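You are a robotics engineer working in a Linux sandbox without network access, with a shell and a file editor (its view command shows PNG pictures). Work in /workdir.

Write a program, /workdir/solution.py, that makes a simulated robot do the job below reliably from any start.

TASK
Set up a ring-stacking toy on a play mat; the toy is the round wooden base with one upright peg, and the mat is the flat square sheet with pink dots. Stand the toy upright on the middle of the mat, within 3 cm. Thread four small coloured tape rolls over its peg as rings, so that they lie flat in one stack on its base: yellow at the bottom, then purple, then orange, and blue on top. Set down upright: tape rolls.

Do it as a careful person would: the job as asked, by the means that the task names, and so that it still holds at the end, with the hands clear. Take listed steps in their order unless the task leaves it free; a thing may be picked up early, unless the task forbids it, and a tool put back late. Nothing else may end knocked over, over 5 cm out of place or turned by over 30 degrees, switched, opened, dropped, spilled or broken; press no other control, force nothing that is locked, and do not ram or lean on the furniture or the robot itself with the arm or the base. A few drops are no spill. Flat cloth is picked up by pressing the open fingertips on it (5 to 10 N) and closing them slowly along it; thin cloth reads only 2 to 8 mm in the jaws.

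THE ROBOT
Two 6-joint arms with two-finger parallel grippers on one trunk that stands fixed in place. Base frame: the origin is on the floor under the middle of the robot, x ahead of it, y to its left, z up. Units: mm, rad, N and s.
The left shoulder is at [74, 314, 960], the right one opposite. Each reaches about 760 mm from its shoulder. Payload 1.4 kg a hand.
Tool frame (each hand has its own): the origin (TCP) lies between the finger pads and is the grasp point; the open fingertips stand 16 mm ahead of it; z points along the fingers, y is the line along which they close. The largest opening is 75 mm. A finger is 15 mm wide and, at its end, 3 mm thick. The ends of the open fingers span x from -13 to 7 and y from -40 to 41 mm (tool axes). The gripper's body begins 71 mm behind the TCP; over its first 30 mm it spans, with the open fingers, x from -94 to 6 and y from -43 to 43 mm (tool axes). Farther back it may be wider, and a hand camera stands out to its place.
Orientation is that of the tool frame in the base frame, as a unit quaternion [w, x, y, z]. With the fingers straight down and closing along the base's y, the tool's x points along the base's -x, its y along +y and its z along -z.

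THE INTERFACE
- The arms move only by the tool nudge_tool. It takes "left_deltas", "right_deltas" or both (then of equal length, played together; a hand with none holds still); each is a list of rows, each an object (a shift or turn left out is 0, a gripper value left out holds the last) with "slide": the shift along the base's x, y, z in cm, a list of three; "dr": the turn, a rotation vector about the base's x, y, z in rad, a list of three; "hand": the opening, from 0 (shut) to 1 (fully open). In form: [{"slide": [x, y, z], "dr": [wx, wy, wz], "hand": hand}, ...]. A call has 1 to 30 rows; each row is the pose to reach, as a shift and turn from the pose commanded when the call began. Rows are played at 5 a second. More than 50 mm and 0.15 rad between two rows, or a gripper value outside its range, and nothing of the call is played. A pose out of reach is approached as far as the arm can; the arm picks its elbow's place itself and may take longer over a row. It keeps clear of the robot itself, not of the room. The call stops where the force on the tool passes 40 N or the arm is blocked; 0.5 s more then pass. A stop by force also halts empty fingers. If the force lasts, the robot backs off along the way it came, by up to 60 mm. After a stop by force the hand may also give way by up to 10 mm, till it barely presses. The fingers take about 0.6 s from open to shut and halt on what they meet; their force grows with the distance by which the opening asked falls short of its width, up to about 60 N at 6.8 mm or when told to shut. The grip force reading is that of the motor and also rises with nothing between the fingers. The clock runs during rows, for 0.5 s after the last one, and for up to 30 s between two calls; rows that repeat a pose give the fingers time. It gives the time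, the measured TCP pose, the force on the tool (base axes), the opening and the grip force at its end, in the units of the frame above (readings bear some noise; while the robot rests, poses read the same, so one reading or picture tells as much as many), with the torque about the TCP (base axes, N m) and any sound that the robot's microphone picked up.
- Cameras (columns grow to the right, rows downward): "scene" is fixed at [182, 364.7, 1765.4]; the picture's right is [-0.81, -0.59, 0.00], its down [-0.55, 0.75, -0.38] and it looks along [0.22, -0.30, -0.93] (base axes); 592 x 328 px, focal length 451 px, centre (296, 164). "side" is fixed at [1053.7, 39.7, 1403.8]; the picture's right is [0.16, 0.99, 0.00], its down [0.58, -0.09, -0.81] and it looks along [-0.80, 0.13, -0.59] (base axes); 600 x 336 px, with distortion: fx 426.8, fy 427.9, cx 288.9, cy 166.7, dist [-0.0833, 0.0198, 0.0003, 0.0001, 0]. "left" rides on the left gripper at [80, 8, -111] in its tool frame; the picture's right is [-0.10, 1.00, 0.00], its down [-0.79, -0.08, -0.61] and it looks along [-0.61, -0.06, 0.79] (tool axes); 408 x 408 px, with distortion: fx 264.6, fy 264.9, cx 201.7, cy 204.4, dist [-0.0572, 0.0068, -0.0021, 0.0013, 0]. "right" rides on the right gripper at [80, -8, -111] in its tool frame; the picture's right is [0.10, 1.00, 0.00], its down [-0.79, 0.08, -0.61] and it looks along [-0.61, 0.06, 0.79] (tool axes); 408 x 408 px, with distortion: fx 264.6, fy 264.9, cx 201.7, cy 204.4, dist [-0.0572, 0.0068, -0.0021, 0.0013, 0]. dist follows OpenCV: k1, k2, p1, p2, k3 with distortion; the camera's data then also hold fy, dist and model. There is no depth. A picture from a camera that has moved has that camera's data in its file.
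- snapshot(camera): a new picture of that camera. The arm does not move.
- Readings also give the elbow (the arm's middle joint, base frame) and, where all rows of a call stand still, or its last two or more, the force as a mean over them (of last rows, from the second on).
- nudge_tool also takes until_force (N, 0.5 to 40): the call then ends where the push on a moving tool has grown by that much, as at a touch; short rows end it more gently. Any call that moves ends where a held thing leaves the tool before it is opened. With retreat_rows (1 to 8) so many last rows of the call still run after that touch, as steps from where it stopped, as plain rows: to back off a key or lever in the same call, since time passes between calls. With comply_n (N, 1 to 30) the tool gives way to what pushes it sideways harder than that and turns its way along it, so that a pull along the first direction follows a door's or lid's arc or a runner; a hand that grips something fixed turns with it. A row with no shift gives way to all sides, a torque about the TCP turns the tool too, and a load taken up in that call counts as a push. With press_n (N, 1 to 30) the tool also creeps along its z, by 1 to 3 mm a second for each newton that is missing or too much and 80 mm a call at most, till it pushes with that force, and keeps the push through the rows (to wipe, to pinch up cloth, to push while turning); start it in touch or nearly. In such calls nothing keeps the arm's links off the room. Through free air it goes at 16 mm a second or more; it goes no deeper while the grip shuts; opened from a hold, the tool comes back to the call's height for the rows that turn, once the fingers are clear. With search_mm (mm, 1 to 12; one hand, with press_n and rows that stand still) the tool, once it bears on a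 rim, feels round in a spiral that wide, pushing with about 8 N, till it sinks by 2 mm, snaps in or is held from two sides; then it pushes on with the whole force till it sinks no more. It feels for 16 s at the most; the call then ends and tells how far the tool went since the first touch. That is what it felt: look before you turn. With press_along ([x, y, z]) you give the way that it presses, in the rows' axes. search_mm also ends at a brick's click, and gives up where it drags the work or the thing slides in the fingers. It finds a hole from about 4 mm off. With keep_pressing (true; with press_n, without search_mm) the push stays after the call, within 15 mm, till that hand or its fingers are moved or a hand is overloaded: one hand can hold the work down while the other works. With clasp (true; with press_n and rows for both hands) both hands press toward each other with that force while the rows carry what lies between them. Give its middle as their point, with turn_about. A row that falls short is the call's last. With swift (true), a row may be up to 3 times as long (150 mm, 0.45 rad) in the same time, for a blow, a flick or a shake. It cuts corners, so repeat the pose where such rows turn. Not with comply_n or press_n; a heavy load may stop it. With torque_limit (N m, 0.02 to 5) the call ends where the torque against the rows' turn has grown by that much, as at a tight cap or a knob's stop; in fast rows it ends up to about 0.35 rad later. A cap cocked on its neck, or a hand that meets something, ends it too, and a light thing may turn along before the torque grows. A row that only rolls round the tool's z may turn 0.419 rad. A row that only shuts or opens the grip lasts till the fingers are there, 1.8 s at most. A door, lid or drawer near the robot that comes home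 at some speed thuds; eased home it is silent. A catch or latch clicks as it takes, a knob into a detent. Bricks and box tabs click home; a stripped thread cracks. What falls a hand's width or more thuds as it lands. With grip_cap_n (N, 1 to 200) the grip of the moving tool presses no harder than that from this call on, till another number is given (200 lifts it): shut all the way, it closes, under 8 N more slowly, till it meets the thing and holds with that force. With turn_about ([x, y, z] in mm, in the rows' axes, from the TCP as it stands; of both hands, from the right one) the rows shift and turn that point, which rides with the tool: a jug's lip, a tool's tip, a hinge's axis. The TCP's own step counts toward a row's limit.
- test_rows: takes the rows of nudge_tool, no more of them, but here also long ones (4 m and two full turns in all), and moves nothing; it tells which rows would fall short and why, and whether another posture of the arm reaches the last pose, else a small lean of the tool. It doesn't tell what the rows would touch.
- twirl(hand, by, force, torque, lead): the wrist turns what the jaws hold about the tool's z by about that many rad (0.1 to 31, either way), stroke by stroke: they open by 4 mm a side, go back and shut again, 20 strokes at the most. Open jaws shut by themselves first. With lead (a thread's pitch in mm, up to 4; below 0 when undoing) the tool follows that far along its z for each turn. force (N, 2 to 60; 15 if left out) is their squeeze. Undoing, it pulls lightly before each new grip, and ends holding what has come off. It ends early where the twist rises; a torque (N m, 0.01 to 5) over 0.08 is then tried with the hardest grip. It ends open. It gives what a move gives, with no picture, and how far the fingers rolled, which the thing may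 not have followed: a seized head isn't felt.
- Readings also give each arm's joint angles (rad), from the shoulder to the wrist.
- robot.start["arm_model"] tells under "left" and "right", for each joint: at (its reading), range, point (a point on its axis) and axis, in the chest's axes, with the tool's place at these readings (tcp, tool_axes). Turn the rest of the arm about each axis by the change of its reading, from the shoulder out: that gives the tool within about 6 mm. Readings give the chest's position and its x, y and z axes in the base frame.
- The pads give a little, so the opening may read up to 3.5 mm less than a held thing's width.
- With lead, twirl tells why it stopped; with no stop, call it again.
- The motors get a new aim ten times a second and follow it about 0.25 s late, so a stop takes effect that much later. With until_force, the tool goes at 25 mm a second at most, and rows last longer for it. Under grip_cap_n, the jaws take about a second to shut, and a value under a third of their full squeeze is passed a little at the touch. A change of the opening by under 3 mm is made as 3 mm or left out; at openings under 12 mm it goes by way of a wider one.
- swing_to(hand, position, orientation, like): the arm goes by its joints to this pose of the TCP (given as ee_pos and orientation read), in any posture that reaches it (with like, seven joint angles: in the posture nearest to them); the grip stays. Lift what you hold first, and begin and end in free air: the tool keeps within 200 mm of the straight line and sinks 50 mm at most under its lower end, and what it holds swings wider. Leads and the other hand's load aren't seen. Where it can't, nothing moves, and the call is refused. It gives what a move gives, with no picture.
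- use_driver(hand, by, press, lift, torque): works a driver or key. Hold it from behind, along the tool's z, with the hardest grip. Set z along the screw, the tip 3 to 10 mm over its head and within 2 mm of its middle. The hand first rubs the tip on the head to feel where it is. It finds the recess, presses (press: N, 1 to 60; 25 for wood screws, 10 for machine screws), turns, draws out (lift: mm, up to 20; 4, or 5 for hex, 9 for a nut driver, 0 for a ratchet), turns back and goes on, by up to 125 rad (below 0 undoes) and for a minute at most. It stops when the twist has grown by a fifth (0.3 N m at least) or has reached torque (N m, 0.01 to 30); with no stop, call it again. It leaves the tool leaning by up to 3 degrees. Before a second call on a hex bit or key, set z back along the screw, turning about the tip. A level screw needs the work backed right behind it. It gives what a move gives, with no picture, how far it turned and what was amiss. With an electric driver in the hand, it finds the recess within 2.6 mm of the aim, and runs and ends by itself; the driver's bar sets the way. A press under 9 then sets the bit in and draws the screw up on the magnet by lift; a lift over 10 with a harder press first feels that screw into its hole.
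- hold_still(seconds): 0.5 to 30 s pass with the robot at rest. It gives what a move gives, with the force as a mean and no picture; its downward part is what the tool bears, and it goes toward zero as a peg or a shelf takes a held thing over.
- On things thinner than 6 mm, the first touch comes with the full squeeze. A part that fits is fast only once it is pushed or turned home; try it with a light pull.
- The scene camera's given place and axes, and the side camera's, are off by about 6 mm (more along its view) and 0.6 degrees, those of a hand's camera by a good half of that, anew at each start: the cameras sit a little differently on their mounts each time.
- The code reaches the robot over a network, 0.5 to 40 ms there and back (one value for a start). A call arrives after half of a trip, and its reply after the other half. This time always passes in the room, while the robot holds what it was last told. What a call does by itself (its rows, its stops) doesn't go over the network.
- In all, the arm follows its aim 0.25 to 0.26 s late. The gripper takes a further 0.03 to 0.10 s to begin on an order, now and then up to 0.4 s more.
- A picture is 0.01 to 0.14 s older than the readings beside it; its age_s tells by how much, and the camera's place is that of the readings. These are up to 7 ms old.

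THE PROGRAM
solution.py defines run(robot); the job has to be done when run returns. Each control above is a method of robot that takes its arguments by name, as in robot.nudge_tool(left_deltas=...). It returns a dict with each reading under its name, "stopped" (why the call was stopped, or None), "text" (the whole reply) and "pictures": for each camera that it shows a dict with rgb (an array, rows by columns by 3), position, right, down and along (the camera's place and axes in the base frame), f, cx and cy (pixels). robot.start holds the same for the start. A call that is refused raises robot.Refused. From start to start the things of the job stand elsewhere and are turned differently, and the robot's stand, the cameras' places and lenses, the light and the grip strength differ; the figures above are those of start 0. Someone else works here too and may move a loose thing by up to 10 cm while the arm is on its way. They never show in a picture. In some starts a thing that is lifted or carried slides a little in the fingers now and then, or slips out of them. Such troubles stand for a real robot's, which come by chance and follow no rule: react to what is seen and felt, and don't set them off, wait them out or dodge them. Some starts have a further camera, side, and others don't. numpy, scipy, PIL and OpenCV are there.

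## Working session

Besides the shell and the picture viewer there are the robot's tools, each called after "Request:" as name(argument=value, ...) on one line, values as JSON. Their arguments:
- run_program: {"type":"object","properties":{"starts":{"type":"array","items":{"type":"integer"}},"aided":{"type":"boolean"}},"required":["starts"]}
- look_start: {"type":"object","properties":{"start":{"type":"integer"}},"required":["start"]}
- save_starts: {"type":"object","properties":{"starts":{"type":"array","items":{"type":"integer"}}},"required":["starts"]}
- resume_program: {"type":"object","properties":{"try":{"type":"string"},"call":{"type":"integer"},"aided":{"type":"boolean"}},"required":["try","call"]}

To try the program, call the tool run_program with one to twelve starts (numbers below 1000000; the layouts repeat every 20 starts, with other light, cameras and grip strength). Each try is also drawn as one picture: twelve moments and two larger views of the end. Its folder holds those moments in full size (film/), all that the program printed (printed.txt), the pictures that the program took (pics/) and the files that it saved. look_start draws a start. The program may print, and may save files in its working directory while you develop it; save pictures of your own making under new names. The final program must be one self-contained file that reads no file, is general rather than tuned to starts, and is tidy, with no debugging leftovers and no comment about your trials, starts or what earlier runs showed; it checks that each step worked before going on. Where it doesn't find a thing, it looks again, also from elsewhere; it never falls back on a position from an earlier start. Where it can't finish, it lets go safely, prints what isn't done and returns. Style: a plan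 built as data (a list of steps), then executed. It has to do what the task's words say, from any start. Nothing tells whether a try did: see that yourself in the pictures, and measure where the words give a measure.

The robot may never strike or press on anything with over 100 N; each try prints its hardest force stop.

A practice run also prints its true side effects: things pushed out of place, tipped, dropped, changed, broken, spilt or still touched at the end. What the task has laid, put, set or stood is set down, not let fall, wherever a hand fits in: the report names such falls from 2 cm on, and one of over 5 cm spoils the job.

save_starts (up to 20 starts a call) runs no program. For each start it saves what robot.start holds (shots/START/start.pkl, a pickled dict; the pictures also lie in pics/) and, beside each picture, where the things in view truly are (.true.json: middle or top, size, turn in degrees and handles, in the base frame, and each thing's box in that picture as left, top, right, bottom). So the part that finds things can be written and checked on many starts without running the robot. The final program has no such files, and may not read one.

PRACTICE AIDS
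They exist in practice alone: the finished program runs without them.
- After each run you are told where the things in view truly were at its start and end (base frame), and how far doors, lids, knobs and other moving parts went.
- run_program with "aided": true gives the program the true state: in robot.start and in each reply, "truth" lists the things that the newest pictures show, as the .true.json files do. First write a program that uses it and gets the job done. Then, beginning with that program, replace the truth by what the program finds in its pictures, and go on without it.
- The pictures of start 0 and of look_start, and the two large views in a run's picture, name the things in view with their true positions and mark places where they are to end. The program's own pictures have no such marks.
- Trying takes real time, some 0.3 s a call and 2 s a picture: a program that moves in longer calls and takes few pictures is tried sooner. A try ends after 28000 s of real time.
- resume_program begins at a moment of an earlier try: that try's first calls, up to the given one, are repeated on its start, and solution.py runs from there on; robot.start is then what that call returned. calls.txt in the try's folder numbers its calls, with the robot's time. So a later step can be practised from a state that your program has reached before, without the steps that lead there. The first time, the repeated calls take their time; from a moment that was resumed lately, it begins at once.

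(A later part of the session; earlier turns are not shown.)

```bash
cd /workdir && cat src/a_head.py src/b_vision.py
```

```text
"""Stand a ring-stacking toy on its mat and thread four tape rolls over its peg.

The things are found by colour and shape.  Each arm is calibrated on the dots of the mat, and
every grasp and set-down is steered by fitting the thing's outline in the hand's camera.
Units are mm and rad; poses are true poses in the base frame unless they are called readings.
"""
from dataclasses import dataclass, field

import cv2
import numpy as np
from scipy.optimize import least_squares
from scipy.spatial import cKDTree
from scipy.spatial.transform import Rotation

HANDS = ("left", "right")
ORDER = ("yellow", "purple", "orange", "blue")

# Sizes of the things.
ROLL_RADIUS, ROLL_HOLE, ROLL_HEIGHT = 21.6, 15.8, 15.0
BASE_RADIUS, BASE_HEIGHT, PEG_RADIUS, PEG_TOP = 39.8, 12.0, 7.8, 104.0
MAT_DOTS, MAT_PITCH = 14, 152.0 / 14
DESK_HEIGHT = 750.0          # first guess; it is measured on the mat

# Hue (degrees) and saturation of each thing after white balance.
COLOURS = {"yellow": (73.0, 0.45), "purple": (-60.0, 0.24), "orange": (51.5, 0.45),
           "blue": (-117.0, 0.29), "toy": (61.7, 0.27), "mat": (33.0, 0.14)}

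UP = np.array([0.0, 0.0, 1.0])


class Trouble(Exception):
    """A step did not go as planned; it may be tried again."""


def unit(v):
    return v / np.linalg.norm(v, axis=-1, keepdims=True)


def turn(vector):
    return Rotation.from_rotvec(np.reshape(vector, (-1, 3))).as_matrix().reshape(np.shape(vector) + (3,))


def turn_vector(matrix):
    return Rotation.from_matrix(np.reshape(matrix, (-1, 3, 3))).as_rotvec().reshape(np.shape(matrix)[:-1])


def wrap(angle):
    return (angle + np.pi) % (2 * np.pi) - np.pi


def angle_between(a, b):
    return np.arccos(np.clip(np.dot(a, b), -1, 1))


def flat_distance(a, b):
    return float(np.hypot(a[0] - b[0], a[1] - b[1]))


def frame_on(axis):
    """Axes (as columns) whose third one is the given direction."""
    first = unit(np.cross(np.eye(3)[np.argmin(np.abs(axis))], axis))
    return np.column_stack([first, np.cross(axis, first), axis])


def tool_axes(heading, tilt):
    """Tool with level jaws; a positive tilt points the fingers forward along the heading."""
    heading, tilt = np.broadcast_arrays(heading, tilt)
    return (turn(heading[..., None] * UP) @ turn(tilt[..., None] * [0.0, -1.0, 0.0])
            @ np.diag([-1.0, 1.0, -1.0]))


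def heading_and_tilt(axes):
    heading = np.arctan2(-axes[0, 1], axes[1, 1])
    forward = axes[0, 2] * np.cos(heading) + axes[1, 2] * np.sin(heading)
    return heading, np.arctan2(forward, -axes[2, 2])


@dataclass
class Thing:
    """A roll or the toy: the middle of its lower face, and its axis."""
    name: str
    foot: np.ndarray
    axis: np.ndarray = field(default_factory=UP.copy)
    match: float = 0.0

    @property
    def cylinders(self):
        """(radius, bottom, top) along the axis."""
        if self.name == "toy":
            return [(BASE_RADIUS, 0.0, BASE_HEIGHT), (PEG_RADIUS, BASE_HEIGHT, PEG_TOP - 4), (5.0, 90.0, PEG_TOP)]
        if self.name == "peg":
            return [(PEG_RADIUS, 0.0, PEG_TOP)]
        return [(ROLL_RADIUS, 0.0, ROLL_HEIGHT)]

    @property
    def middle(self):
        return self.at(self.cylinders[0][2] / 2)

    @property
    def lean(self):
        return angle_between(self.axis, UP)

    @property
    def lowest(self):
        """Height of its lowest point."""
        radius, _, height = self.cylinders[0]
        return min(self.foot[2], self.at(height)[2]) - radius * np.sin(self.lean)

    @property
    def level_foot(self):
        """Where its foot would be if it stood upright round the same middle."""
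        return self.middle - self.cylinders[0][2] / 2 * UP

    def at(self, height):
        return self.foot + height * self.axis

    def moved(self, point, axes):
        """The thing, given in a frame at this pose, as seen from outside that frame."""
        return Thing(self.name, point + axes @ self.foot, axes @ self.axis, self.match)

    def relative(self, point, axes):
        return self.moved(-axes.T @ point, axes.T)


# ---------------------------------------------------------------------------------- vision

def finger_outline(side, opening, reach=-62.0):
    """Corners of one finger in the tool frame, from its tip back to z = reach."""
    corners = []
    for z in (16.0, reach):
        back = (16.0 - z) / 78.0
        for x in (6.0 + 2.5 * back, -5.0 - 80.0 * back):
            for y in (2.0 * back, 2.5 + 12.0 * back + 13.0 * back ** 2):
                corners.append([x, side * (opening / 2 + y), z])
    return np.array(corners)


class View:
    """One picture with its camera's place; for a hand's camera also the tool's pose."""

    def __init__(self, picture):
        self.lens = np.array([[picture["f"], 0, picture["cx"]],
                              [0, picture.get("fy", picture["f"]), picture["cy"]], [0, 0, 1.0]])
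        self.distortion = np.array(picture.get("dist", np.zeros(5)), float)
        self.point = np.array(picture["position"], float)
        self.axes = Rotation.from_matrix(
            np.column_stack([picture[k] for k in ("right", "down", "along")])).as_matrix()
        self.rgb = self.white_balanced(np.asarray(picture["rgb"], np.float32) + 1)
        self.size = self.rgb.shape[1::-1]
        self.free = np.ones(self.rgb.shape[:2], bool)
        self.tool = self.joints = self.opening = None

    @staticmethod
    def white_balanced(rgb):
        pixels = rgb[::2, ::2].reshape(-1, 3)
        level = pixels.mean(1)
        tint = pixels[(level >= np.percentile(level, 55)) & (level < 250)]
        tint = tint / tint.mean(1, keepdims=True)
        white = np.ones(3, np.float32)
        for spread in (0.2, 0.1, 0.05):
            near = np.abs(tint - white).max(1) < spread
            if near.any():
                white = np.median(tint[near], 0)
        return rgb / white

    def hide_gripper(self):
        """Mark the pixels that the fingers and the gripper's body cover."""
        body = [[x, y, z] for x in (10, -94) for y in (-75, 75) for z in (-58, -100)]
        covered = np.zeros(self.free.shape, np.uint8)
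        for part in (finger_outline(1, self.opening), finger_outline(-1, self.opening), body):
            pixels = self.project(self.tool[0] + np.array(part) @ self.tool[1].T)
            cv2.fillConvexPoly(covered, cv2.convexHull(np.round(pixels).astype(np.int32)), 1)
        covered[int(0.85 * self.size[1]):] = 1
        self.free = cv2.dilate(covered, np.ones((7, 7), np.uint8)) == 0

    def project(self, points):
        local = (np.asarray(points, float) - self.point) @ self.axes
        depth = np.maximum(local[..., 2], 1.0)
        x, y = np.clip(local[..., 0] / depth, -2, 2), np.clip(local[..., 1] / depth, -2, 2)
        k1, k2, p1, p2 = self.distortion[:4]
        r2 = x * x + y * y
        gain = 1 + k1 * r2 + k2 * r2 * r2
        bent = np.stack([x * gain + 2 * p1 * x * y + p2 * (r2 + 2 * x * x),
                         y * gain + p1 * (r2 + 2 * y * y) + 2 * p2 * x * y], -1)
        return bent * np.diag(self.lens)[:2] + self.lens[:2, 2]

    def rays(self, pixels):
        pixels = np.asarray(pixels, float)
        flat = cv2.undistortPoints(pixels.reshape(-1, 1, 2), self.lens, self.distortion)[:, 0]
        return (np.c_[flat, np.ones(len(flat))] @ self.axes.T).reshape(pixels.shape[:-1] + (3,))

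    def top_view(self, centre, half, step):
        """The picture laid onto the level plane through centre: colours, valid cells, places."""
        ticks = np.arange(-half, half + step / 2, step)
        places = centre + np.dstack(np.meshgrid(ticks, ticks) + (np.zeros((len(ticks),) * 2),))
        pixels = self.project(places).astype(np.float32)
        rgb = cv2.remap(self.rgb, pixels, None, cv2.INTER_LINEAR, borderMode=cv2.BORDER_REPLICATE)
        valid = cv2.remap(self.free.astype(np.uint8), pixels, None, cv2.INTER_NEAREST) > 0
        return rgb, valid & ((places - self.point) @ self.axes[:, 2] > 20), places


def tint_of(rgb, name):
    """Colour without its grey part: the real part is along a thing's hue, the imaginary part across."""
    red, green, blue = np.moveaxis(rgb, -1, 0)
    chroma = (red - green) / 2 ** 0.5 + 1j * (red + green - 2 * blue) / 6 ** 0.5
    return chroma * np.exp(-1j * np.radians(COLOURS[name][0]))


def likeness(rgb, name):
    """Per pixel, how much of a thing's colour it has: 0 on grey or other hues, 1 on the thing."""
    tint = tint_of(rgb, name) / (rgb.mean(-1) + 10)
    width = np.radians(8.0 if name in ("yellow", "orange", "toy") else 20.0)
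    off_hue = np.abs(tint.imag) / (width * np.abs(tint.real) + 0.012)
    return (np.maximum(tint.real, 0) / COLOURS[name][1] / (1 + off_hue ** 6)).astype(np.float32)


def sector_means(image, valid, inner, outer, step, count=6):
    """Means of the image over the sectors of a ring round each cell; nan where it is hidden."""
    ticks = np.arange(-int(outer / step), int(outer / step) + 1) * step
    x, y = np.meshgrid(ticks, ticks)
    ring = (np.hypot(x, y) >= inner) & (np.hypot(x, y) <= outer)
    sector = np.floor((np.arctan2(y, x) + np.pi) / (2 * np.pi) * count) % count
    weight, means = valid.astype(np.float32), []
    for index in range(count):
        kernel = (ring & (sector == index)).astype(np.float32)
        kernel /= kernel.sum()
        seen = cv2.filter2D(weight, -1, kernel, borderType=cv2.BORDER_CONSTANT)
        total = cv2.filter2D(image * weight, -1, kernel, borderType=cv2.BORDER_CONSTANT)
        means.append(np.where(seen > 0.4, total / np.maximum(seen, 0.4), np.nan))
    return np.array(means)


def candidates(view, name, centre, half):
    """Likely places of a thing within a square of the desk, as (score, foot), best first."""
    # Height of the face that is sought, cell size, its ring of colour, the bare ring round it.
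    height, step, face, margin = {
        "toy": (BASE_HEIGHT, 3.0, (14, 35), (50, 62)),
        "mat": (0.0, 5.0, (45, 72), (108, 125)),
    }.get(name, (ROLL_HEIGHT - 2, 2.0, (15, 22), (31, 38)))
    rgb, valid, places = view.top_view(centre + height * UP, half, step / 2)
    rgb, valid, places = cv2.blur(rgb, (2, 2))[::2, ::2], valid[::2, ::2], places[::2, ::2]
    if name == "mat":
        amount = likeness(cv2.GaussianBlur(rgb, (0, 0), 1.2), name)
        amount = np.clip(np.minimum(amount, 3.0 - 1.4 * amount), 0, 1)
    else:
        amount = np.minimum(likeness(rgb, name), 0.8) / 0.8
    inside = np.sort(np.nan_to_num(sector_means(amount, valid, *face, step), nan=0.3), 0)
    outside = np.nan_to_num(sector_means(amount, valid, *margin, step), nan=0.15)
    score = (inside.mean(0) + inside[:3].mean(0)) / 2 - 1.3 * outside.mean(0)
    if name in ORDER:
        score -= 0.7 * np.nan_to_num(sector_means(amount, valid, 0, 7, step, 1)[0], nan=0.3)
    peaks = (score == cv2.dilate(score, np.ones((15, 15), np.uint8))) & (score > 0.2)
    found = [(float(s), p - height * UP) for s, p in zip(score[peaks], places[peaks])]
    return sorted(found, key=lambda c: -c[0])[:4]


def outline_distance(thing, eye, rays, hollow=True):
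    """How far (mm) each ray passes outside the thing's coloured parts; negative on them."""
    axes = frame_on(thing.axis)
    start, rays = (eye - thing.foot) @ axes, rays @ axes
    x, y = rays[..., 0], rays[..., 1]
    climb = np.where(np.abs(rays[..., 2]) < 1e-6, 1e-6, rays[..., 2])
    nearest = -(start[0] * x + start[1] * y) / (x * x + y * y + 1e-12)
    distance = np.inf
    for radius, bottom, top in thing.cylinders:
        low, high = (bottom - start[2]) / climb, (top - start[2]) / climb
        enter, leave = np.maximum(np.minimum(low, high), 0), np.maximum(np.maximum(low, high), 0)
        along = np.clip(nearest, enter, leave)
        distance = np.minimum(distance, np.hypot(start[0] + along * x, start[1] + along * y) - radius)
        if hollow and thing.name in ORDER:
            hole = ROLL_HOLE - np.hypot(start[0] + enter * x, start[1] + enter * y)
            distance = np.maximum(distance, hole)
    return distance


class OutlineFit:
    """A thing's pose, as a shift and lean from a guess, on its way to matching a picture."""

    def __init__(self, view, guess, hidden, spread):
        self.view, self.guess, self.spread, self.change = view, guess, spread, np.zeros(5)
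        self.across = frame_on(guess.axis)[:, :2]
        rim = np.c_[np.cos(np.arange(12) * np.pi / 6), np.sin(np.arange(12) * np.pi / 6)] @ self.across.T
        corners = view.project(np.vstack([guess.at(z) + radius * rim
                                          for radius, *ends in guess.cylinders for z in ends]))
        self.corner = np.clip(corners.min(0) - 30, 0, np.subtract(view.size, 12)).astype(int)
        (left, top), (right, bottom) = self.corner, np.clip(corners.max(0) + 30, 12, view.size).astype(int)
        self.rays = view.rays(np.dstack(np.meshgrid(np.arange(left, right), np.arange(top, bottom))))
        self.rgb = cv2.GaussianBlur(view.rgb[top:bottom, left:right], (0, 0), 0.65)
        self.usable = view.free[top:bottom, left:right].copy()
        for other in hidden:
            self.usable &= outline_distance(other, view.point, self.rays, hollow=False) > 3.0
        stripe = 1 + 2 * round(2.5 * view.lens[0, 0] / max(np.linalg.norm(guess.middle - view.point), 50))
        self.amount = cv2.morphologyEx(likeness(self.rgb, guess.name), cv2.MORPH_CLOSE,
                                       cv2.getStructuringElement(cv2.MORPH_ELLIPSE, (stripe, stripe)))

    def thing(self, step=0.0):
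        change = self.change + step
        axis = unit(self.guess.axis + self.across @ change[3:])
        return Thing(self.guess.name, self.guess.middle + change[:3] - axis * self.guess.cylinders[0][2] / 2, axis)

    def improve(self, rays, residual):
        """Reduce residuals that depend on how far the rays pass from the outline."""
        def total(step):
            distance = outline_distance(self.thing(step), self.view.point, rays)
            return np.r_[residual(distance), (self.change + step) / self.spread]

        self.change = self.change + least_squares(total, np.zeros(5), x_scale=[3, 3, 3, 0.1, 0.1], max_nfev=8).x

    def coloured(self, distance):
        """The pixels that have the thing's colour, from 0 to 1, judged against the ground round it."""
        ground, inside = (self.amount[self.usable & part] for part in ((distance > 3) & (distance < 10), distance < 0))
        level = np.clip(np.percentile(inside, 80), 0.65, 1.0) if len(inside) else 1.0
        floor = np.clip(np.percentile(ground, 70) / level + 0.1, 0.3, 0.6) if len(ground) else 0.3
        return np.clip((self.amount / level - floor) / (0.47 - 0.4 * floor), 0, 1)

    def follow_colour(self, blur):
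        distance = outline_distance(self.thing(), self.view.point, self.rays)
        slope = np.clip(cv2.dilate(np.hypot(*np.gradient(distance)), np.ones((3, 3))), 0.05, 50)
        band = self.usable & (np.abs(distance) < slope * (3 * blur + 2))
        if band.sum() >= 80:
            seen, weight = (cv2.GaussianBlur((self.usable * image).astype(np.float32), (0, 0), 0.6 * blur)[band]
                            for image in (self.coloured(distance), 1.0))
            scale = slope[band] * blur
            self.improve(self.rays[band], lambda d: (0.5 - 0.5 * np.tanh(d / scale) - seen / weight) / blur)

    def follow_edges(self, reach):
        """Draw the outline to the sharpest fall of the thing's colour within reach pixels of it."""
        distance = outline_distance(self.thing(), self.view.point, self.rays)
        outward = np.dstack(np.gradient(distance)[::-1])
        slope = np.linalg.norm(outward, axis=-1)
        inner = cv2.erode(self.usable.astype(np.uint8), np.ones((3, 3), np.uint8), borderValue=0) > 0
        on = inner & (np.abs(distance) < 0.5 * slope) & (slope > 0.05)
        if on.sum() < 30:
            return
        outward, slope = unit(outward[on]), slope[on]
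        line = np.argwhere(on)[:, ::-1] - outward * (distance[on] / slope)[:, None]
        offsets = np.arange(-reach - 1, reach + 1.01, 0.5)
        samples = (line[:, None] + offsets[:, None] * outward[:, None]).astype(np.float32)
        profile = cv2.remap(self.rgb, samples, None, cv2.INTER_CUBIC, borderMode=cv2.BORDER_REPLICATE)
        fall = profile[:, :-2] - profile[:, 2:]
        strength = np.sqrt(np.maximum(tint_of(fall, self.guess.name).real, 0) * np.linalg.norm(fall, axis=-1))
        best = strength[:, 1:-1].argmax(1) + 1
        before, peak, after = (strength[np.arange(len(best)), best + side] for side in (-1, 0, 1))
        weight = np.minimum(peak / (np.median(peak) + 1e-6), 1) * (peak > np.maximum(before, after))
        offset = offsets[best + 1] + 0.5 * np.clip(peak_offset(before, peak, after), -1, 1)
        self.improve(self.view.rays(self.corner + line + offset[:, None] * outward),
                     lambda d: weight * d / slope / (1 + (3 * d / slope / reach) ** 2) ** 0.35)

    def overlap(self):
        distance, solid = (outline_distance(self.thing(), self.view.point, self.rays, hollow) for hollow in (True, False))
        near = self.usable & (solid < 6.0)
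        model, picture = (distance < 0) & near, (self.coloured(distance) > 0.5) & near
        return (model & picture).sum() / (model | picture).sum() if model.sum() > max(60, 0.2 * (distance < 0).sum()) else 0.0


def peak_offset(before, peak, after):
    """Where a parabola through three samples has its top, in steps from the middle one."""
    return (after - before) / (2 * (2 * peak - before - after) + 1e-9)


def fit_outline(view, guess, hidden=(), shift=(15.0, 15.0, 3.0), lean=0.004):
    """Move a guess till its outline matches the picture; shift and lean say how far it may be off.

    hidden lists things that may cover it.  The result's match is the overlap of model and
    picture, from 0 to 1; it is 0 where too little of the thing is in view.
    """
    fit = OutlineFit(view, guess, hidden, np.r_[shift, lean, lean])
    for blur in (4.0, 2.0, 1.0):
        fit.follow_colour(blur)
    match = fit.overlap()
    if match > 0.5:
        for reach in (4.0, 2.0):
            fit.follow_edges(reach)
    thing = fit.thing()
    thing.match = match
    return thing


def find_fingertip(view, side):
    """Pixel of one fingertip, by matching its outline; None against a dark or busy ground."""
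    point, axes = view.tool
    outline = view.project(point + finger_outline(side, view.opening, -10.0) @ axes.T)
    tip = view.project(point + axes @ finger_outline(side, view.opening)[0])
    corner, reach = np.round(tip).astype(int) - [14, 8], 26
    template = np.zeros((26 * 8, 28 * 8), np.float32)
    cv2.fillConvexPoly(template, cv2.convexHull(np.round((outline - corner + 0.5) * 8 - 0.5).astype(np.int32)), -1)
    template = cv2.GaussianBlur(cv2.resize(template, (28, 26), interpolation=cv2.INTER_AREA), (0, 0), 0.8)
    area = view.rgb[corner[1] - reach:corner[1] + 26 + reach, corner[0] - reach:corner[0] + 28 + reach, 0]
    score = cv2.matchTemplate(np.log(area + 10), template, cv2.TM_CCOEFF_NORMED)
    row, column = np.add(np.unravel_index(score[1:-1, 1:-1].argmax(), (2 * reach - 1,) * 2), 1)
    if score[row, column] < 0.95:
        return None
    return tip + [column - reach + peak_offset(*score[row, column - 1:column + 2]),
                  row - reach + peak_offset(*score[row - 1:row + 2, column])]


def find_dots(view, centre):
    """Places on the desk plane of the pink dots round centre."""
    step = 0.8
    rgb, valid, places = view.top_view(centre, 190.0, step)
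    redness = np.log(rgb[..., 0] + 5) - np.log(rgb[..., 1] + 5)
    blob = cv2.GaussianBlur(redness, (0, 0), 1.5 / step) - cv2.GaussianBlur(redness, (0, 0), 3.5 / step)
    pink = likeness(cv2.GaussianBlur(rgb, (0, 0), 3.0 / step), "mat") > 0.35
    inside = cv2.erode(valid.astype(np.uint8), np.ones((7, 7), np.uint8), borderValue=0) > 0
    rows, columns = np.nonzero((blob == cv2.dilate(blob, np.ones((7, 7)))) & (blob > 0.04) & inside & pink)
    fine = [peak_offset(blob[rows - down, columns - right], blob[rows, columns], blob[rows + down, columns + right])
            for down, right in ((0, 1), (1, 0))]
    return places[rows, columns] + step * np.c_[fine[0], fine[1], np.zeros(len(rows))]


def number_dots(dots):
    """Give the dots their places on the mat's staggered grid, in pitches from any one of them.

    Returns the indices of the dots that belong to the grid and their places, or None.
    """
    if len(dots) < 30:
        return None
    tree = cKDTree(dots)
    spacing, neighbours = tree.query(dots, 7)
    uneven = np.linalg.norm(dots[neighbours].mean(1) - dots, axis=1) + np.abs(spacing[:, 1:] - 11.7).max(1)
    ring = np.array([[0, 1], [-1, 0.5], [-1, -0.5], [0, -1], [1, -0.5], [1, 0.5]])
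    best = None
    for seed in np.argsort(uneven)[:4]:
        around = dots[neighbours[seed, 1:]] - dots[seed]
        around = around[np.argsort(np.arctan2(around[:, 1], around[:, 0]))]
        for start in range(3):
            mapping = cv2.findHomography(np.roll(around, start, 0), ring)[0]
            for radius in (2.3, 3.5, 5.5, 9.0, 20.0, 20.0):
                if mapping is None:
                    break
                free = cv2.perspectiveTransform((dots - dots[seed])[None], mapping)[0]
                column = np.round(free[:, 0])
                grid = np.c_[column, np.round(free[:, 1] - column % 2 / 2) + column % 2 / 2]
                on = (np.linalg.norm(free - grid, axis=1) < 0.13) & (np.linalg.norm(grid, axis=1) < radius)
                mapping = cv2.findHomography(dots[on] - dots[seed], grid[on])[0] if on.sum() > 5 else None
            if mapping is None or on.sum() < 30:
                continue
            stretch = np.linalg.svd(np.linalg.lstsq(np.c_[grid[on], np.ones(on.sum())], dots[on], rcond=None)[0][:2])[1]
            merit = on.sum() * (stretch[1] / stretch[0]) ** 2
            if best is None or merit > best[0]:
                best = merit, np.flatnonzero(on), grid[on]
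    return best and best[1:]


def sight_mat(view, centre):
    """The camera's pose in the mat's frame, and whether the dots fix the mat's middle; or None."""
    dots = find_dots(view, centre)
    numbered = number_dots(dots[:, :2])
    if numbered is None:
        return None
    dots, grid = dots[numbered[0]], numbered[1]
    to_desk = np.linalg.lstsq(np.c_[grid, np.ones(len(grid))], dots[:, :2], rcond=None)[0]
    last = MAT_DOTS - 1
    options = []
    for first_column in range(int(grid[:, 0].min()) - 8, int(grid[:, 0].min()) + 6):
        for first_row in range(int(grid[:, 1].min()) - 9, int(grid[:, 1].min()) + 6):
            middle = np.array([first_column + last / 2, first_row + first_column % 2 / 2 + last / 2 + 0.25])
            covered = np.abs(grid - middle).max(1) < MAT_DOTS / 2
            options.append((-covered.sum(), flat_distance(np.r_[middle, 1] @ to_desk, centre), middle, covered))
    options.sort(key=lambda option: option[:2])
    count, _, middle, covered = options[0]
    model = np.c_[(grid[covered] - middle) * MAT_PITCH, np.zeros(-count)]
    local = (dots[covered] - view.point) @ view.axes
    image = local[:, :2] / local[:, 2:]
    angle = np.arctan2(to_desk[0, 1] - to_desk[1, 0], to_desk[0, 0] + to_desk[1, 1])
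    mat_axes = turn(angle * UP)
    start = mat_axes.T @ (view.point - np.r_[np.r_[middle, 1] @ to_desk, centre[2]])

    def residual(x):
        local = (model - start - x[:3]) @ (turn(x[3:]) @ mat_axes.T @ view.axes)
        return ((local[:, :2] / local[:, 2:] - image) * view.lens[0, 0]).ravel()

    fit = least_squares(residual, np.zeros(6), loss="cauchy", f_scale=0.3, x_scale=[1, 1, 1, 0.005, 0.005, 0.005])
    if np.median(np.abs(fit.fun)) > 0.35 or -count < 0.9 * len(grid):
        return None
    return start + fit.x[:3], turn(fit.x[3:]) @ mat_axes.T @ view.axes, options[1][0] - count >= 2
```

```bash
cd /workdir && cat src/c_arm.py src/d_rig.py src/e_plan.py
```

```text
# ------------------------------------------------------------------------- arms and calibration

# How far each joint trails its command while it moves.
FRICTION = np.array([0.003, 0.0125, 0.008, 0.006, 0.006, 0.006])
WORKING_POSTURE = np.array([0.0, 0.8, 1.3, 0.9, np.pi / 2, 0.0])
FULL_OPENING = 75.0


class Arm:
    """Kinematics of one arm, and where its joints are and were told to be."""

    def __init__(self, hand, start):
        self.hand = hand
        model = start["arm_model"][hand]
        chest, origin = np.array(start["chest axes"]).T, np.array(start["chest position"])
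        used = [i for i, (low, high) in enumerate(model["range"]) if high > low]
        self.used, self.rest = used, np.array(model["at"])[used]
        self.low, self.high = np.array(model["range"])[used].T
        self.pivots = np.array(model["point"])[used] @ chest.T + origin
        self.spindles = unit(np.array(model["axis"])[used] @ chest.T)
        self.tool = (chest @ model["tcp"] + origin,
                     Rotation.from_matrix(chest @ np.array(model["tool_axes"]).T).as_matrix())
        camera = View(start["pictures"][hand])
        self.camera = self.tool[1].T @ (camera.point - self.tool[0]), self.tool[1].T @ camera.axes
        self.joints, self.command = self.rest.copy(), self.rest.copy()
        self.opening = start[hand + "_opening"]

    def chain(self, joints):
        """Tool point and axes, and each joint's pivot and spindle, for rows of joint angles."""
        change = np.asarray(joints) - self.rest
        axes, shift = np.broadcast_to(np.eye(3), change.shape[:-1] + (3, 3)), 0.0
        pivots, spindles = [], []
        for index, (pivot, spindle) in enumerate(zip(self.pivots, self.spindles)):
            pivots.append(axes @ pivot + shift)
            spindles.append(axes @ spindle)
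            cross, angle = np.cross(np.eye(3), spindle), change[..., index, None, None]
            axes = axes @ (np.eye(3) + np.sin(angle) * cross + (1 - np.cos(angle)) * (cross @ cross))
            shift = pivots[-1] - axes @ pivot
        return axes @ self.tool[0] + shift, axes @ self.tool[1], np.stack(pivots, -2), np.stack(spindles, -2)

    def forward(self, joints):
        return self.chain(joints)[:2]

    def inverse(self, point, axes, guess, low, high):
        """Joint angles within limits that come nearest to the poses, and the miss in mm."""
        joints = np.clip(guess, low, high)
        for _ in range(25):
            at, at_axes, pivots, spindles = self.chain(joints)
            error = np.concatenate([point - at, 150 * turn_vector(axes @ np.swapaxes(at_axes, -1, -2))], -1)
            if np.abs(error).max() < 0.02:
                break
            rates = np.concatenate([np.cross(spindles, at[..., None, :] - pivots), 150 * spindles], -1)
            push = (rates @ error[..., None])[..., 0]
            rates = rates * ~(((joints <= low) & (push < 0)) | ((joints >= high) & (push > 0)))[..., None]
            step = np.linalg.solve(rates @ np.swapaxes(rates, -1, -2) + 60 * np.eye(6), rates @ error[..., None])[..., 0]
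            step /= np.maximum(1, np.abs(step).max(-1, keepdims=True) / 0.4)
            joints = np.clip(joints + step, low, high)
        return joints, np.linalg.norm(error, axis=-1)

    def bearing(self, point):
        """Direction of a point from the arm's foot."""
        return np.arctan2(point[..., 1] - self.pivots[0, 1], point[..., 0] - self.pivots[0, 0])

    def solve(self, poses, low, high):
        """Joint angles for poses (x, y, z, heading, tilt), clear of these ends and of a straight elbow."""
        bearing, sense = self.bearing(poses), self.spindles[0, 2]
        guess = np.broadcast_to(WORKING_POSTURE, bearing.shape + (6,)).copy()
        guess[..., 0], guess[..., 5] = sense * bearing, -sense * wrap(poses[..., 3] - bearing)
        return self.inverse(poses[..., :3], tool_axes(poses[..., 3], poses[..., 4]), guess,
                            low + [0.08, 0.08, 0.5, 0.08, 0.08, 0.08], high - 0.08)

    def to_polar(self, pose):
        """(bearing, radius, height, yaw from the bearing, tilt) of a pose."""
        bearing = self.bearing(pose)
        return np.array([bearing, flat_distance(pose, self.pivots[0]), pose[2], wrap(pose[3] - bearing), pose[4]])

    def from_polar(self, polar):
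        bearing, radius, height, yaw, tilt = np.moveaxis(np.asarray(polar), -1, 0)
        return np.stack([self.pivots[0, 0] + radius * np.cos(bearing), self.pivots[0, 1] + radius * np.sin(bearing),
                         height, bearing + yaw, tilt], -1)

    def read_pose(self, point, axes):
        self.joints = self.inverse(point, axes, self.joints, self.low - 0.1, self.high + 0.1)[0]

    def read(self, reply):
        w, x, y, z = reply[self.hand + "_orientation"]
        self.joints = np.array(reply[self.hand + "_joint angles"])[self.used]
        self.read_pose(np.array(reply[self.hand + "_ee_pos"]), Rotation.from_quat([x, y, z, w]).as_matrix())
        self.opening = reply[self.hand + "_opening"]

    def commands_for(self, path):
        """Commands that lead a path of joint readings by what friction will hold back."""
        reached, command, commands = self.joints, self.command, []
        for joints in path:
            way = np.where(np.abs(joints - reached) > 0.001, np.sign(joints - reached), 0)
            lead = np.maximum(FRICTION, np.minimum(way * (command - reached), 2 * FRICTION)
                              - 0.3 * np.abs(joints - reached))
            command = np.where(way == 0, command, joints + way * lead)
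            reached = np.where(way == 0, reached, joints)
            commands.append(command)
        return np.array(commands)

    def follow_up(self, commands, before):
        """After a move, correct the idea of the command by where the joints came to rest."""
        way = np.sign(commands[-1] - self.joints) * (np.abs(self.joints - before) > 0.004)
        for step in np.diff(np.vstack([self.command, commands]), axis=0):
            way = np.where((np.abs(step) > 0.001) & (way != 0), np.sign(step), way)
        lead = commands[-1] - self.joints
        lead = np.where(way == 0, lead, 0.6 * lead + 0.4 * way * FRICTION)
        self.command = self.joints + np.clip(lead, -2.5 * FRICTION, 2.5 * FRICTION)


class Calibration:
    """Kalman filter for what the readings leave out.

    Its state: the mat's middle (x, y and the desk's height) and its turn; then for each arm the
    offsets and the gain errors of its six joints, and its camera's shift and turn on the gripper.
    """

    def __init__(self, arms):
        self.arms = arms
        arm = np.r_[np.radians([0.7, 1.0, 1.2, 1.8, 1.8, 2.5]), [0.015] * 6, [3.5] * 3, np.radians([0.3] * 3)]
        self.state = np.r_[0.0, 0.0, DESK_HEIGHT, 0.0, np.zeros(36)]
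        self.spread = np.diag(np.r_[200.0, 200.0, 30.0, 1.0, arm, arm] ** 2)
        self.tips_seen = {(hand, side): 0 for hand in HANDS for side in (-1, 1)}

    @property
    def mat(self):
        return self.state[:3].copy()

    @property
    def desk(self):
        return self.state[2]

    @property
    def mat_turn(self):
        return self.state[3]

    def errors(self, hand, state=None):
        """Joint offsets, joint gain errors, the camera's shift and the camera's turn."""
        return np.split((self.state if state is None else state)[4 + 18 * HANDS.index(hand):][:18], [6, 12, 15])

    def true_joints(self, hand, readings, state=None):
        offsets, gains, _, _ = self.errors(hand, state)
        return readings + offsets + gains * (readings - WORKING_POSTURE)

    def readings(self, hand, joints):
        offsets, gains, _, _ = self.errors(hand)
        return (joints - offsets + gains * WORKING_POSTURE) / (1 + gains)

    def mount(self, hand, state=None):
        (_, _, shift, twist), (point, axes) = self.errors(hand, state), self.arms[hand].camera
        return point + shift, turn(twist) @ axes

    def poses(self, hand, readings, state=None):
        """True poses of the tool and of its camera at these joint readings."""
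        point, axes = self.arms[hand].forward(self.true_joints(hand, readings, state))
        eye, eye_axes = self.mount(hand, state)
        return (point, axes), (point + axes @ eye, axes @ eye_axes)

    def place(self, hand, view):
        view.tool, (view.point, view.axes) = self.poses(hand, view.joints)
        view.hide_gripper()

    def update(self, residual, gate):
        """Take in a measurement, given as residuals in standard deviations, unless it is far off."""
        state, steps = self.state, 1e-3 * np.sqrt(np.diag(self.spread))
        for _ in range(3):
            now = residual(state)
            rates = np.column_stack([(residual(state + step) - now) / step.sum() for step in np.diag(steps)])
            surprise = -now + rates @ (state - self.state)
            inverse = np.linalg.inv(rates @ self.spread @ rates.T + np.eye(len(now)))
            gain = self.spread @ rates.T @ inverse
            state = self.state + gain @ surprise
        if surprise @ inverse @ surprise > gate:
            return False
        spread = self.spread - gain @ rates @ self.spread
        self.state, self.spread = state, (spread + spread.T) / 2
        return True

    def learn_fingertip(self, hand, view, side):
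        """Use an open finger's tip in a picture, till it has been seen often enough."""
        pixel = find_fingertip(view, side) if self.tips_seen[hand, side] < 3 else None
        if pixel is None:
            return
        seen, tip = view.rays(pixel) @ view.axes, finger_outline(side, view.opening)[0]

        def residual(state):
            eye, eye_axes = self.mount(hand, state)
            local = (tip - eye) @ eye_axes
            return (local[:2] / local[2] - seen[:2]) * view.lens[0, 0] / 0.8

        self.tips_seen[hand, side] += self.update(residual, 20)
        self.place(hand, view)

    def learn_mat(self, hand, view, near):
        """Use the dots in a picture.  True if they show where the mat lies now."""
        sight = sight_mat(view, near)
        if sight is None:
            return False
        eye, eye_axes, whole = sight
        angle = turn_vector(view.axes @ eye_axes.T)[2]
        if abs(wrap(angle - self.state[3])) > np.pi / 2:
            eye, eye_axes, angle = eye * [-1, -1, 1], np.diag([-1.0, -1.0, 1.0]) @ eye_axes, angle + np.pi

        def residual(state):
            (tool, _), (point, axes) = self.poses(hand, view.joints, state)
            mat_axes = turn(state[3] * UP)
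            seen_axes = mat_axes @ eye_axes
            seen_tool = state[:3] + mat_axes @ eye + seen_axes @ axes.T @ (tool - point)
            return np.r_[(tool - seen_tool) / 1.2, turn_vector(axes @ seen_axes.T) / np.radians(0.2)]

        known = self.spread[0, 0] < 100.0 ** 2
        if known and self.update(residual, 40):
            return True
        if not whole:
            return False
        before = self.state.copy(), self.spread.copy()
        loose = [0, 1, 3]
        self.state[loose] = np.r_[(view.point - turn(angle * UP) @ eye)[:2], angle]
        self.spread[loose, :] = self.spread[:, loose] = 0
        self.spread[loose, loose] = [200.0 ** 2, 200.0 ** 2, 1.0]
        if self.update(residual, 40):
            return True
        self.state, self.spread = before
        return False



class Rig:
    """The robot's pictures and motions.  A pose is (x, y, z, heading, tilt) with level jaws."""

    def __init__(self, robot):
        self.robot = robot
        self.arms = {hand: Arm(hand, robot.start) for hand in HANDS}
        self.calibration = Calibration(self.arms)

    def joints(self, hand):
        return self.calibration.true_joints(hand, self.arms[hand].joints)

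    def tool(self, hand):
        return self.arms[hand].forward(self.joints(hand))

    def pose(self, hand):
        point, axes = self.tool(hand)
        return np.r_[point, heading_and_tilt(axes)]

    def solve(self, hand, poses):
        arm = self.arms[hand]
        return arm.solve(np.asarray(poses), *self.calibration.true_joints(hand, np.array([arm.low, arm.high])))

    def picture(self, camera):
        return View(self.robot.snapshot(camera=camera)["pictures"][camera])

    def look(self, hand):
        view, arm = self.picture(hand), self.arms[hand]
        axes = view.axes @ arm.camera[1].T
        arm.read_pose(view.point - axes @ arm.camera[0], axes)
        view.joints, view.opening = arm.joints, arm.opening
        self.calibration.place(hand, view)
        if view.opening > 60:
            for side in (-1, 1):
                self.calibration.learn_fingertip(hand, view, side)
        return view

    def read(self, reply):
        for arm in self.arms.values():
            arm.read(reply)

    def pause(self, seconds):
        self.read(self.robot.hold_still(seconds=seconds))

    def play(self, hand, rows, **options):
        try:
            reply = self.robot.nudge_tool(**{hand + "_deltas": rows}, **options)
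        except self.robot.Refused as refusal:
            raise Trouble(f"a move was refused ({refusal})") from None
        self.read(reply)
        if reply["stopped"] or "out of reach" in reply["text"]:
            self.arms[hand].command = self.arms[hand].joints.copy()
            raise Trouble(f"the {hand} arm fell short ({reply['stopped'] or 'out of reach'})")

    def follow(self, hand, path, opening=None):
        """Move through rows of true joint angles."""
        arm, path = self.arms[hand], self.calibration.readings(hand, path)
        jaws = {} if opening is None else {"hand": opening / FULL_OPENING}
        for part in np.array_split(path, int(np.ceil(len(path) / 30))):
            commands, before = arm.commands_for(part), arm.joints
            points, axes = arm.forward(np.vstack([arm.command, commands]))
            self.play(hand, [{"slide": ((point - points[0]) / 10).tolist(),
                              "dr": turn_vector(row @ axes[0].T).tolist(), **jaws}
                             for point, row in zip(points[1:], axes[1:])])
            arm.follow_up(commands, before)

    def leg(self, hand, joints, poses, step):
        """Rows that ease from these joint angles along the poses, at most step mm apart."""
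        path = self.solve(hand, poses)[0]
        path += np.linspace(1, 0, len(path))[:, None] * (joints - path[0])
        points, axes = self.arms[hand].forward(path)
        turned = np.linalg.norm(turn_vector(axes[1:] @ np.swapaxes(axes[:-1], 1, 2)), axis=1)
        effort = np.maximum(np.linalg.norm(np.diff(points, axis=0), axis=1) / step, turned / 0.1)
        effort = np.r_[0, np.cumsum(effort + 1e-9)]
        count = int(np.ceil(effort[-1] * np.pi / 2))
        marks = effort[-1] * (1 - np.cos(np.pi * np.arange(1, count + 1) / count)) / 2
        return np.column_stack([np.interp(marks, effort, column) for column in path.T])

    def travel(self, hand, pose, height, opening=None):
        """Go up to at least this height, round the arm's foot, and down to the pose."""
        arm, here = self.arms[hand], self.pose(hand)
        start, end = arm.to_polar(here), arm.to_polar(pose)
        stations = [start, start.copy(), end.copy(), end]
        if flat_distance(here, pose) > 12 or np.abs(end - start)[3:].max() > 0.1:
            stations[1][2], stations[2][2] = max(start[2], height), max(end[2], height)
        path = self.joints(hand)[None]
        for begin, finish in zip(stations, stations[1:]):
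            if np.any(begin != finish):
                path = np.vstack([path, self.leg(hand, path[-1], arm.from_polar(np.linspace(begin, finish, 25)), 28.0)])
        self.follow(hand, path, opening)

    def glide(self, hand, pose, step=12.0, opening=None):
        """Go straight to the pose."""
        here = self.pose(hand)
        here[3] = pose[3] + wrap(here[3] - pose[3])
        self.follow(hand, self.leg(hand, self.joints(hand), np.linspace(here, pose, 12), step), opening)

    def rise(self, hand, by, step=12.0):
        self.glide(hand, self.pose(hand) + [0, 0, by, 0, 0], step)

    def grip(self, hand, force):
        self.play(hand, [{"hand": 0.0}] * 3, grip_cap_n=force)
        return self.arms[hand].opening

    def release(self, hand, opening):
        start = self.arms[hand].opening
        self.play(hand, [{"hand": min(1.0, width / FULL_OPENING)} for width in (start + 4, opening, opening)])


# -------------------------------------------------------------------------------------- grasps

GRIP_POINT = np.array([-1.0, 0.0, 10.0])     # where a thing's axis crosses the fingers
FINGER_DEPTH = 72.0                          # free room between the fingers behind that point
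PEG_GRIP = PEG_TOP - 20.0
APPROACH_OPENING = 64.0
CHEST = np.array([[-110.0, -440.0, -1000.0], [150.0, 440.0, 865.0]])
ARM_RADIUS = 75.0
IMPOSSIBLE = 100.0                           # the cost of what cannot be done
TILTS = np.radians([-25, -20, -10, 0, 10, 18, 25, 30, 35, 40])
YAWS = np.radians(np.arange(-115, 116, 11.5))


def gripper_points():
    """Points on the open fingers, and on the body, wrist and camera, in the tool frame."""
    fingers = []
    for z in np.linspace(16, -62, 10):
        corners = np.vstack([finger_outline(side, APPROACH_OPENING, z)[4:] for side in (-1, 1)])
        for first in (0, 1, 4, 5):
            fingers.append(np.linspace(corners[first], corners[first + 2], 2 + int((16 - z) / 10)))
    boxes = [((-94, -75, -75), (9, 75, -62)), ((-94, -45, -110), (9, 45, -75)),
             ((-85, -40, -220), (0, 40, -110)), ((9, -12, -125), (60, 12, -105)), ((58, -28, -140), (104, 28, -98))]
    body = [np.stack(np.meshgrid(*[np.linspace(a, b, 2 + int((b - a) / 22)) for a, b in zip(*box)]), -1).reshape(-1, 3)
            for box in boxes]
    return np.vstack(fingers), np.vstack(body)


FINGER_POINTS, BODY_POINTS = gripper_points()


def grip_height(name, tilt):
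    """Height above its foot at which a thing is gripped; the fingertips stay clear of its foot."""
    if name == "toy":
        return np.full(np.shape(tilt), PEG_GRIP)
    return 4.0 + 6.0 * np.cos(tilt) + 7.0 * np.abs(np.sin(tilt))


def grip_pose(name, foot, heading, tilt):
    heading, tilt = np.broadcast_arrays(heading, tilt)
    point = foot + grip_height(name, tilt)[..., None] * UP - tool_axes(heading, tilt) @ GRIP_POINT
    return np.concatenate([point, heading[..., None], tilt[..., None]], -1)


def raised(pose, by):
    return pose + np.array([0, 0, by, 0, 0])


def peg_excess(peg_length, tilt):
    """By how much a peg that stands this far above a roll's foot is too long for the fingers."""
    room = (FINGER_DEPTH - PEG_RADIUS * np.abs(np.sin(tilt))) / np.cos(tilt)
    excess = np.maximum(peg_length + 3.0 - grip_height("roll", tilt) - room, 0)
    return np.where(tilt < np.radians(-19), 0.0, excess)


def distance_to(thing, points):
    local = (points - thing.foot) @ frame_on(thing.axis)
    radial, height = np.hypot(local[..., 0], local[..., 1]), local[..., 2]
    return np.min([np.hypot(np.maximum(radial - radius, 0), height - np.clip(height, bottom, top))
                   for radius, bottom, top in thing.cylinders], 0)


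def crowding_cost(rig, hand, poses, obstacles=()):
    """Cost of the gripper's nearness to things, to the desk, to the chest and to its own arm's foot."""
    axes = np.swapaxes(tool_axes(poses[..., 3], poses[..., 4]), -1, -2)
    fingers, body = (poses[..., None, :3] + points @ axes for points in (FINGER_POINTS, BODY_POINTS))
    gaps = [(np.linalg.norm(body - np.clip(body, *CHEST), axis=-1).min(-1), 45.0),
            (np.linalg.norm(body[..., :2] - rig.arms[hand].pivots[0, :2], axis=-1).min(-1) - ARM_RADIUS, 45.0),
            (body[..., 2].min(-1) - rig.calibration.desk, 40.0)]
    for thing in obstacles:
        if flat_distance(thing.foot, poses.reshape(-1, 5)[0]) < 280:
            gaps += [(distance_to(thing, fingers).min(-1), 15.0), (distance_to(thing, body).min(-1), 40.0)]
    return sum(8 * np.maximum(1 - gap / wanted, 0) ** 2 + np.where(gap < 0.15 * wanted, IMPOSSIBLE, 0) for gap, wanted in gaps)


def clutter_cost(view, thing, headings):
    """Cost of what a picture shows where the fingertips would come down beside a roll."""
    ahead, aside = np.meshgrid(np.arange(-10.0, 19, 4), np.r_[27:42:3, -27:-42:-3])
    spots = np.c_[ahead.ravel(), aside.ravel(), np.full(ahead.size, 6.0)]
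    spots = thing.foot + spots @ np.swapaxes(turn(headings[:, None] * UP), 1, 2)
    pixels = view.project(spots).astype(np.float32)
    rgb = cv2.remap(cv2.blur(view.rgb, (5, 5)), pixels, None, cv2.INTER_LINEAR)
    shown = cv2.remap(view.free.astype(np.uint8), pixels, None, cv2.INTER_NEAREST) > 0
    shown &= outline_distance(thing, view.point, spots - view.point, hollow=False) > 3.0
    if not shown.any():
        return np.zeros(len(headings))
    level = rgb.mean(-1) + 1
    odd = (level < 0.6 * np.percentile(level[shown], 75)) | (np.ptp(rgb, axis=-1) > 0.4 * level)
    return 6.0 * (odd & shown).sum(1) / np.maximum(shown.sum(1), 20)


@dataclass
class Grasp:
    """How a thing is carried: by which hand, at what tilt, with which heading at either end."""
    name: str
    cost: float
    hand: str
    tilt: float
    pick: float
    place: float


def reach_cost(rig, hand, poses, lift):
    """Cost of the arm's posture at the poses, which have to be in reach up to lift mm higher."""
    joints, miss = rig.solve(hand, [poses, raised(poses, lift)])
    yaw = wrap(poses[..., 3] - rig.arms[hand].bearing(poses))
    return (np.where(miss > 1.0, IMPOSSIBLE + miss, 0).sum(0) + 2 * np.maximum(0.9 - joints[..., 2], 0).max(0)
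            + 0.25 * yaw ** 2)


def best_grasp(rig, hand, thing, goal, obstacles, peg_length=0.0, view=None, shunned=()):
    """The cheapest way for one hand to bring a thing to a goal, unlike the shunned grasps if it can."""
    arm = rig.arms[hand]
    picks = grip_pose(thing.name, thing.level_foot, arm.bearing(thing.foot) + YAWS, TILTS[:, None])
    places = grip_pose(thing.name, goal, arm.bearing(goal) + YAWS, TILTS[:, None])
    headings = picks[0, :, 3]
    pick = reach_cost(rig, hand, picks, 45.0) + crowding_cost(rig, hand, picks, obstacles)
    pick += 50 * (tool_axes(headings, 0.0)[..., 1] @ thing.axis) ** 2
    if view is not None and thing.name in ORDER:
        pick += clutter_cost(view, thing, headings)
    for grasp in shunned:
        if (grasp.name, grasp.hand) == (thing.name, hand):
            pick += 0.7 * np.exp(-((TILTS[:, None] - grasp.tilt) / 0.2) ** 2 - (wrap(headings - grasp.pick) / 0.4) ** 2)
    others = [other for other in obstacles if not (peg_length and flat_distance(other.foot, goal) < 15)]
    place = reach_cost(rig, hand, places, max(peg_length + 25.0, 45.0)) + crowding_cost(rig, hand, places, others)
    total = pick[:, :, None] + place[:, None, :] + 0.1 * np.abs(YAWS[:, None] - YAWS)
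    total += (1.5 * (TILTS - 0.15) ** 2 + 8 * np.maximum(TILTS - 0.5, 0)
              + 0.5 * peg_excess(peg_length, TILTS))[:, None, None]
    tilt, first, second = np.unravel_index(total.argmin(), total.shape)
    return Grasp(thing.name, total.min(), hand, TILTS[tilt], headings[first], places[tilt, second, 3])


def best_vantage(rig, hand, target, heading, tilt, height):
    """Pose, as near to this heading and tilt as the arm allows, from which its camera sees the target."""
    arm = rig.arms[hand]
    tilts, turns, aims = np.meshgrid(np.r_[tilt, np.arange(-0.5, 0.75, 0.1)], [0, 0.2, 0.4, 0.7, 1], [0.3, 0.1, 0.5])
    turns = turns * wrap(arm.bearing(target) - heading)
    eye = tool_axes(0.0, tilts) @ arm.camera[0]
    back = np.maximum((height + eye[..., 2]) * np.tan(tilts + aims) + eye[..., 0], -40.0 * (aims != 0.3))
    poses = np.stack([target[0] - back * np.cos(heading + turns), target[1] - back * np.sin(heading + turns),
                      np.full(back.shape, rig.calibration.desk + height), heading + turns, tilts], -1).reshape(-1, 5)
    cost = (3 * np.abs(tilts - tilt) + 2 * np.abs(turns) + 3 * np.abs(aims - 0.3)).ravel()
    miss = rig.solve(hand, poses)[1]
    return poses[(cost + np.where(miss > 1.0, IMPOSSIBLE + miss, 0) + crowding_cost(rig, hand, poses)).argmin()]
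```

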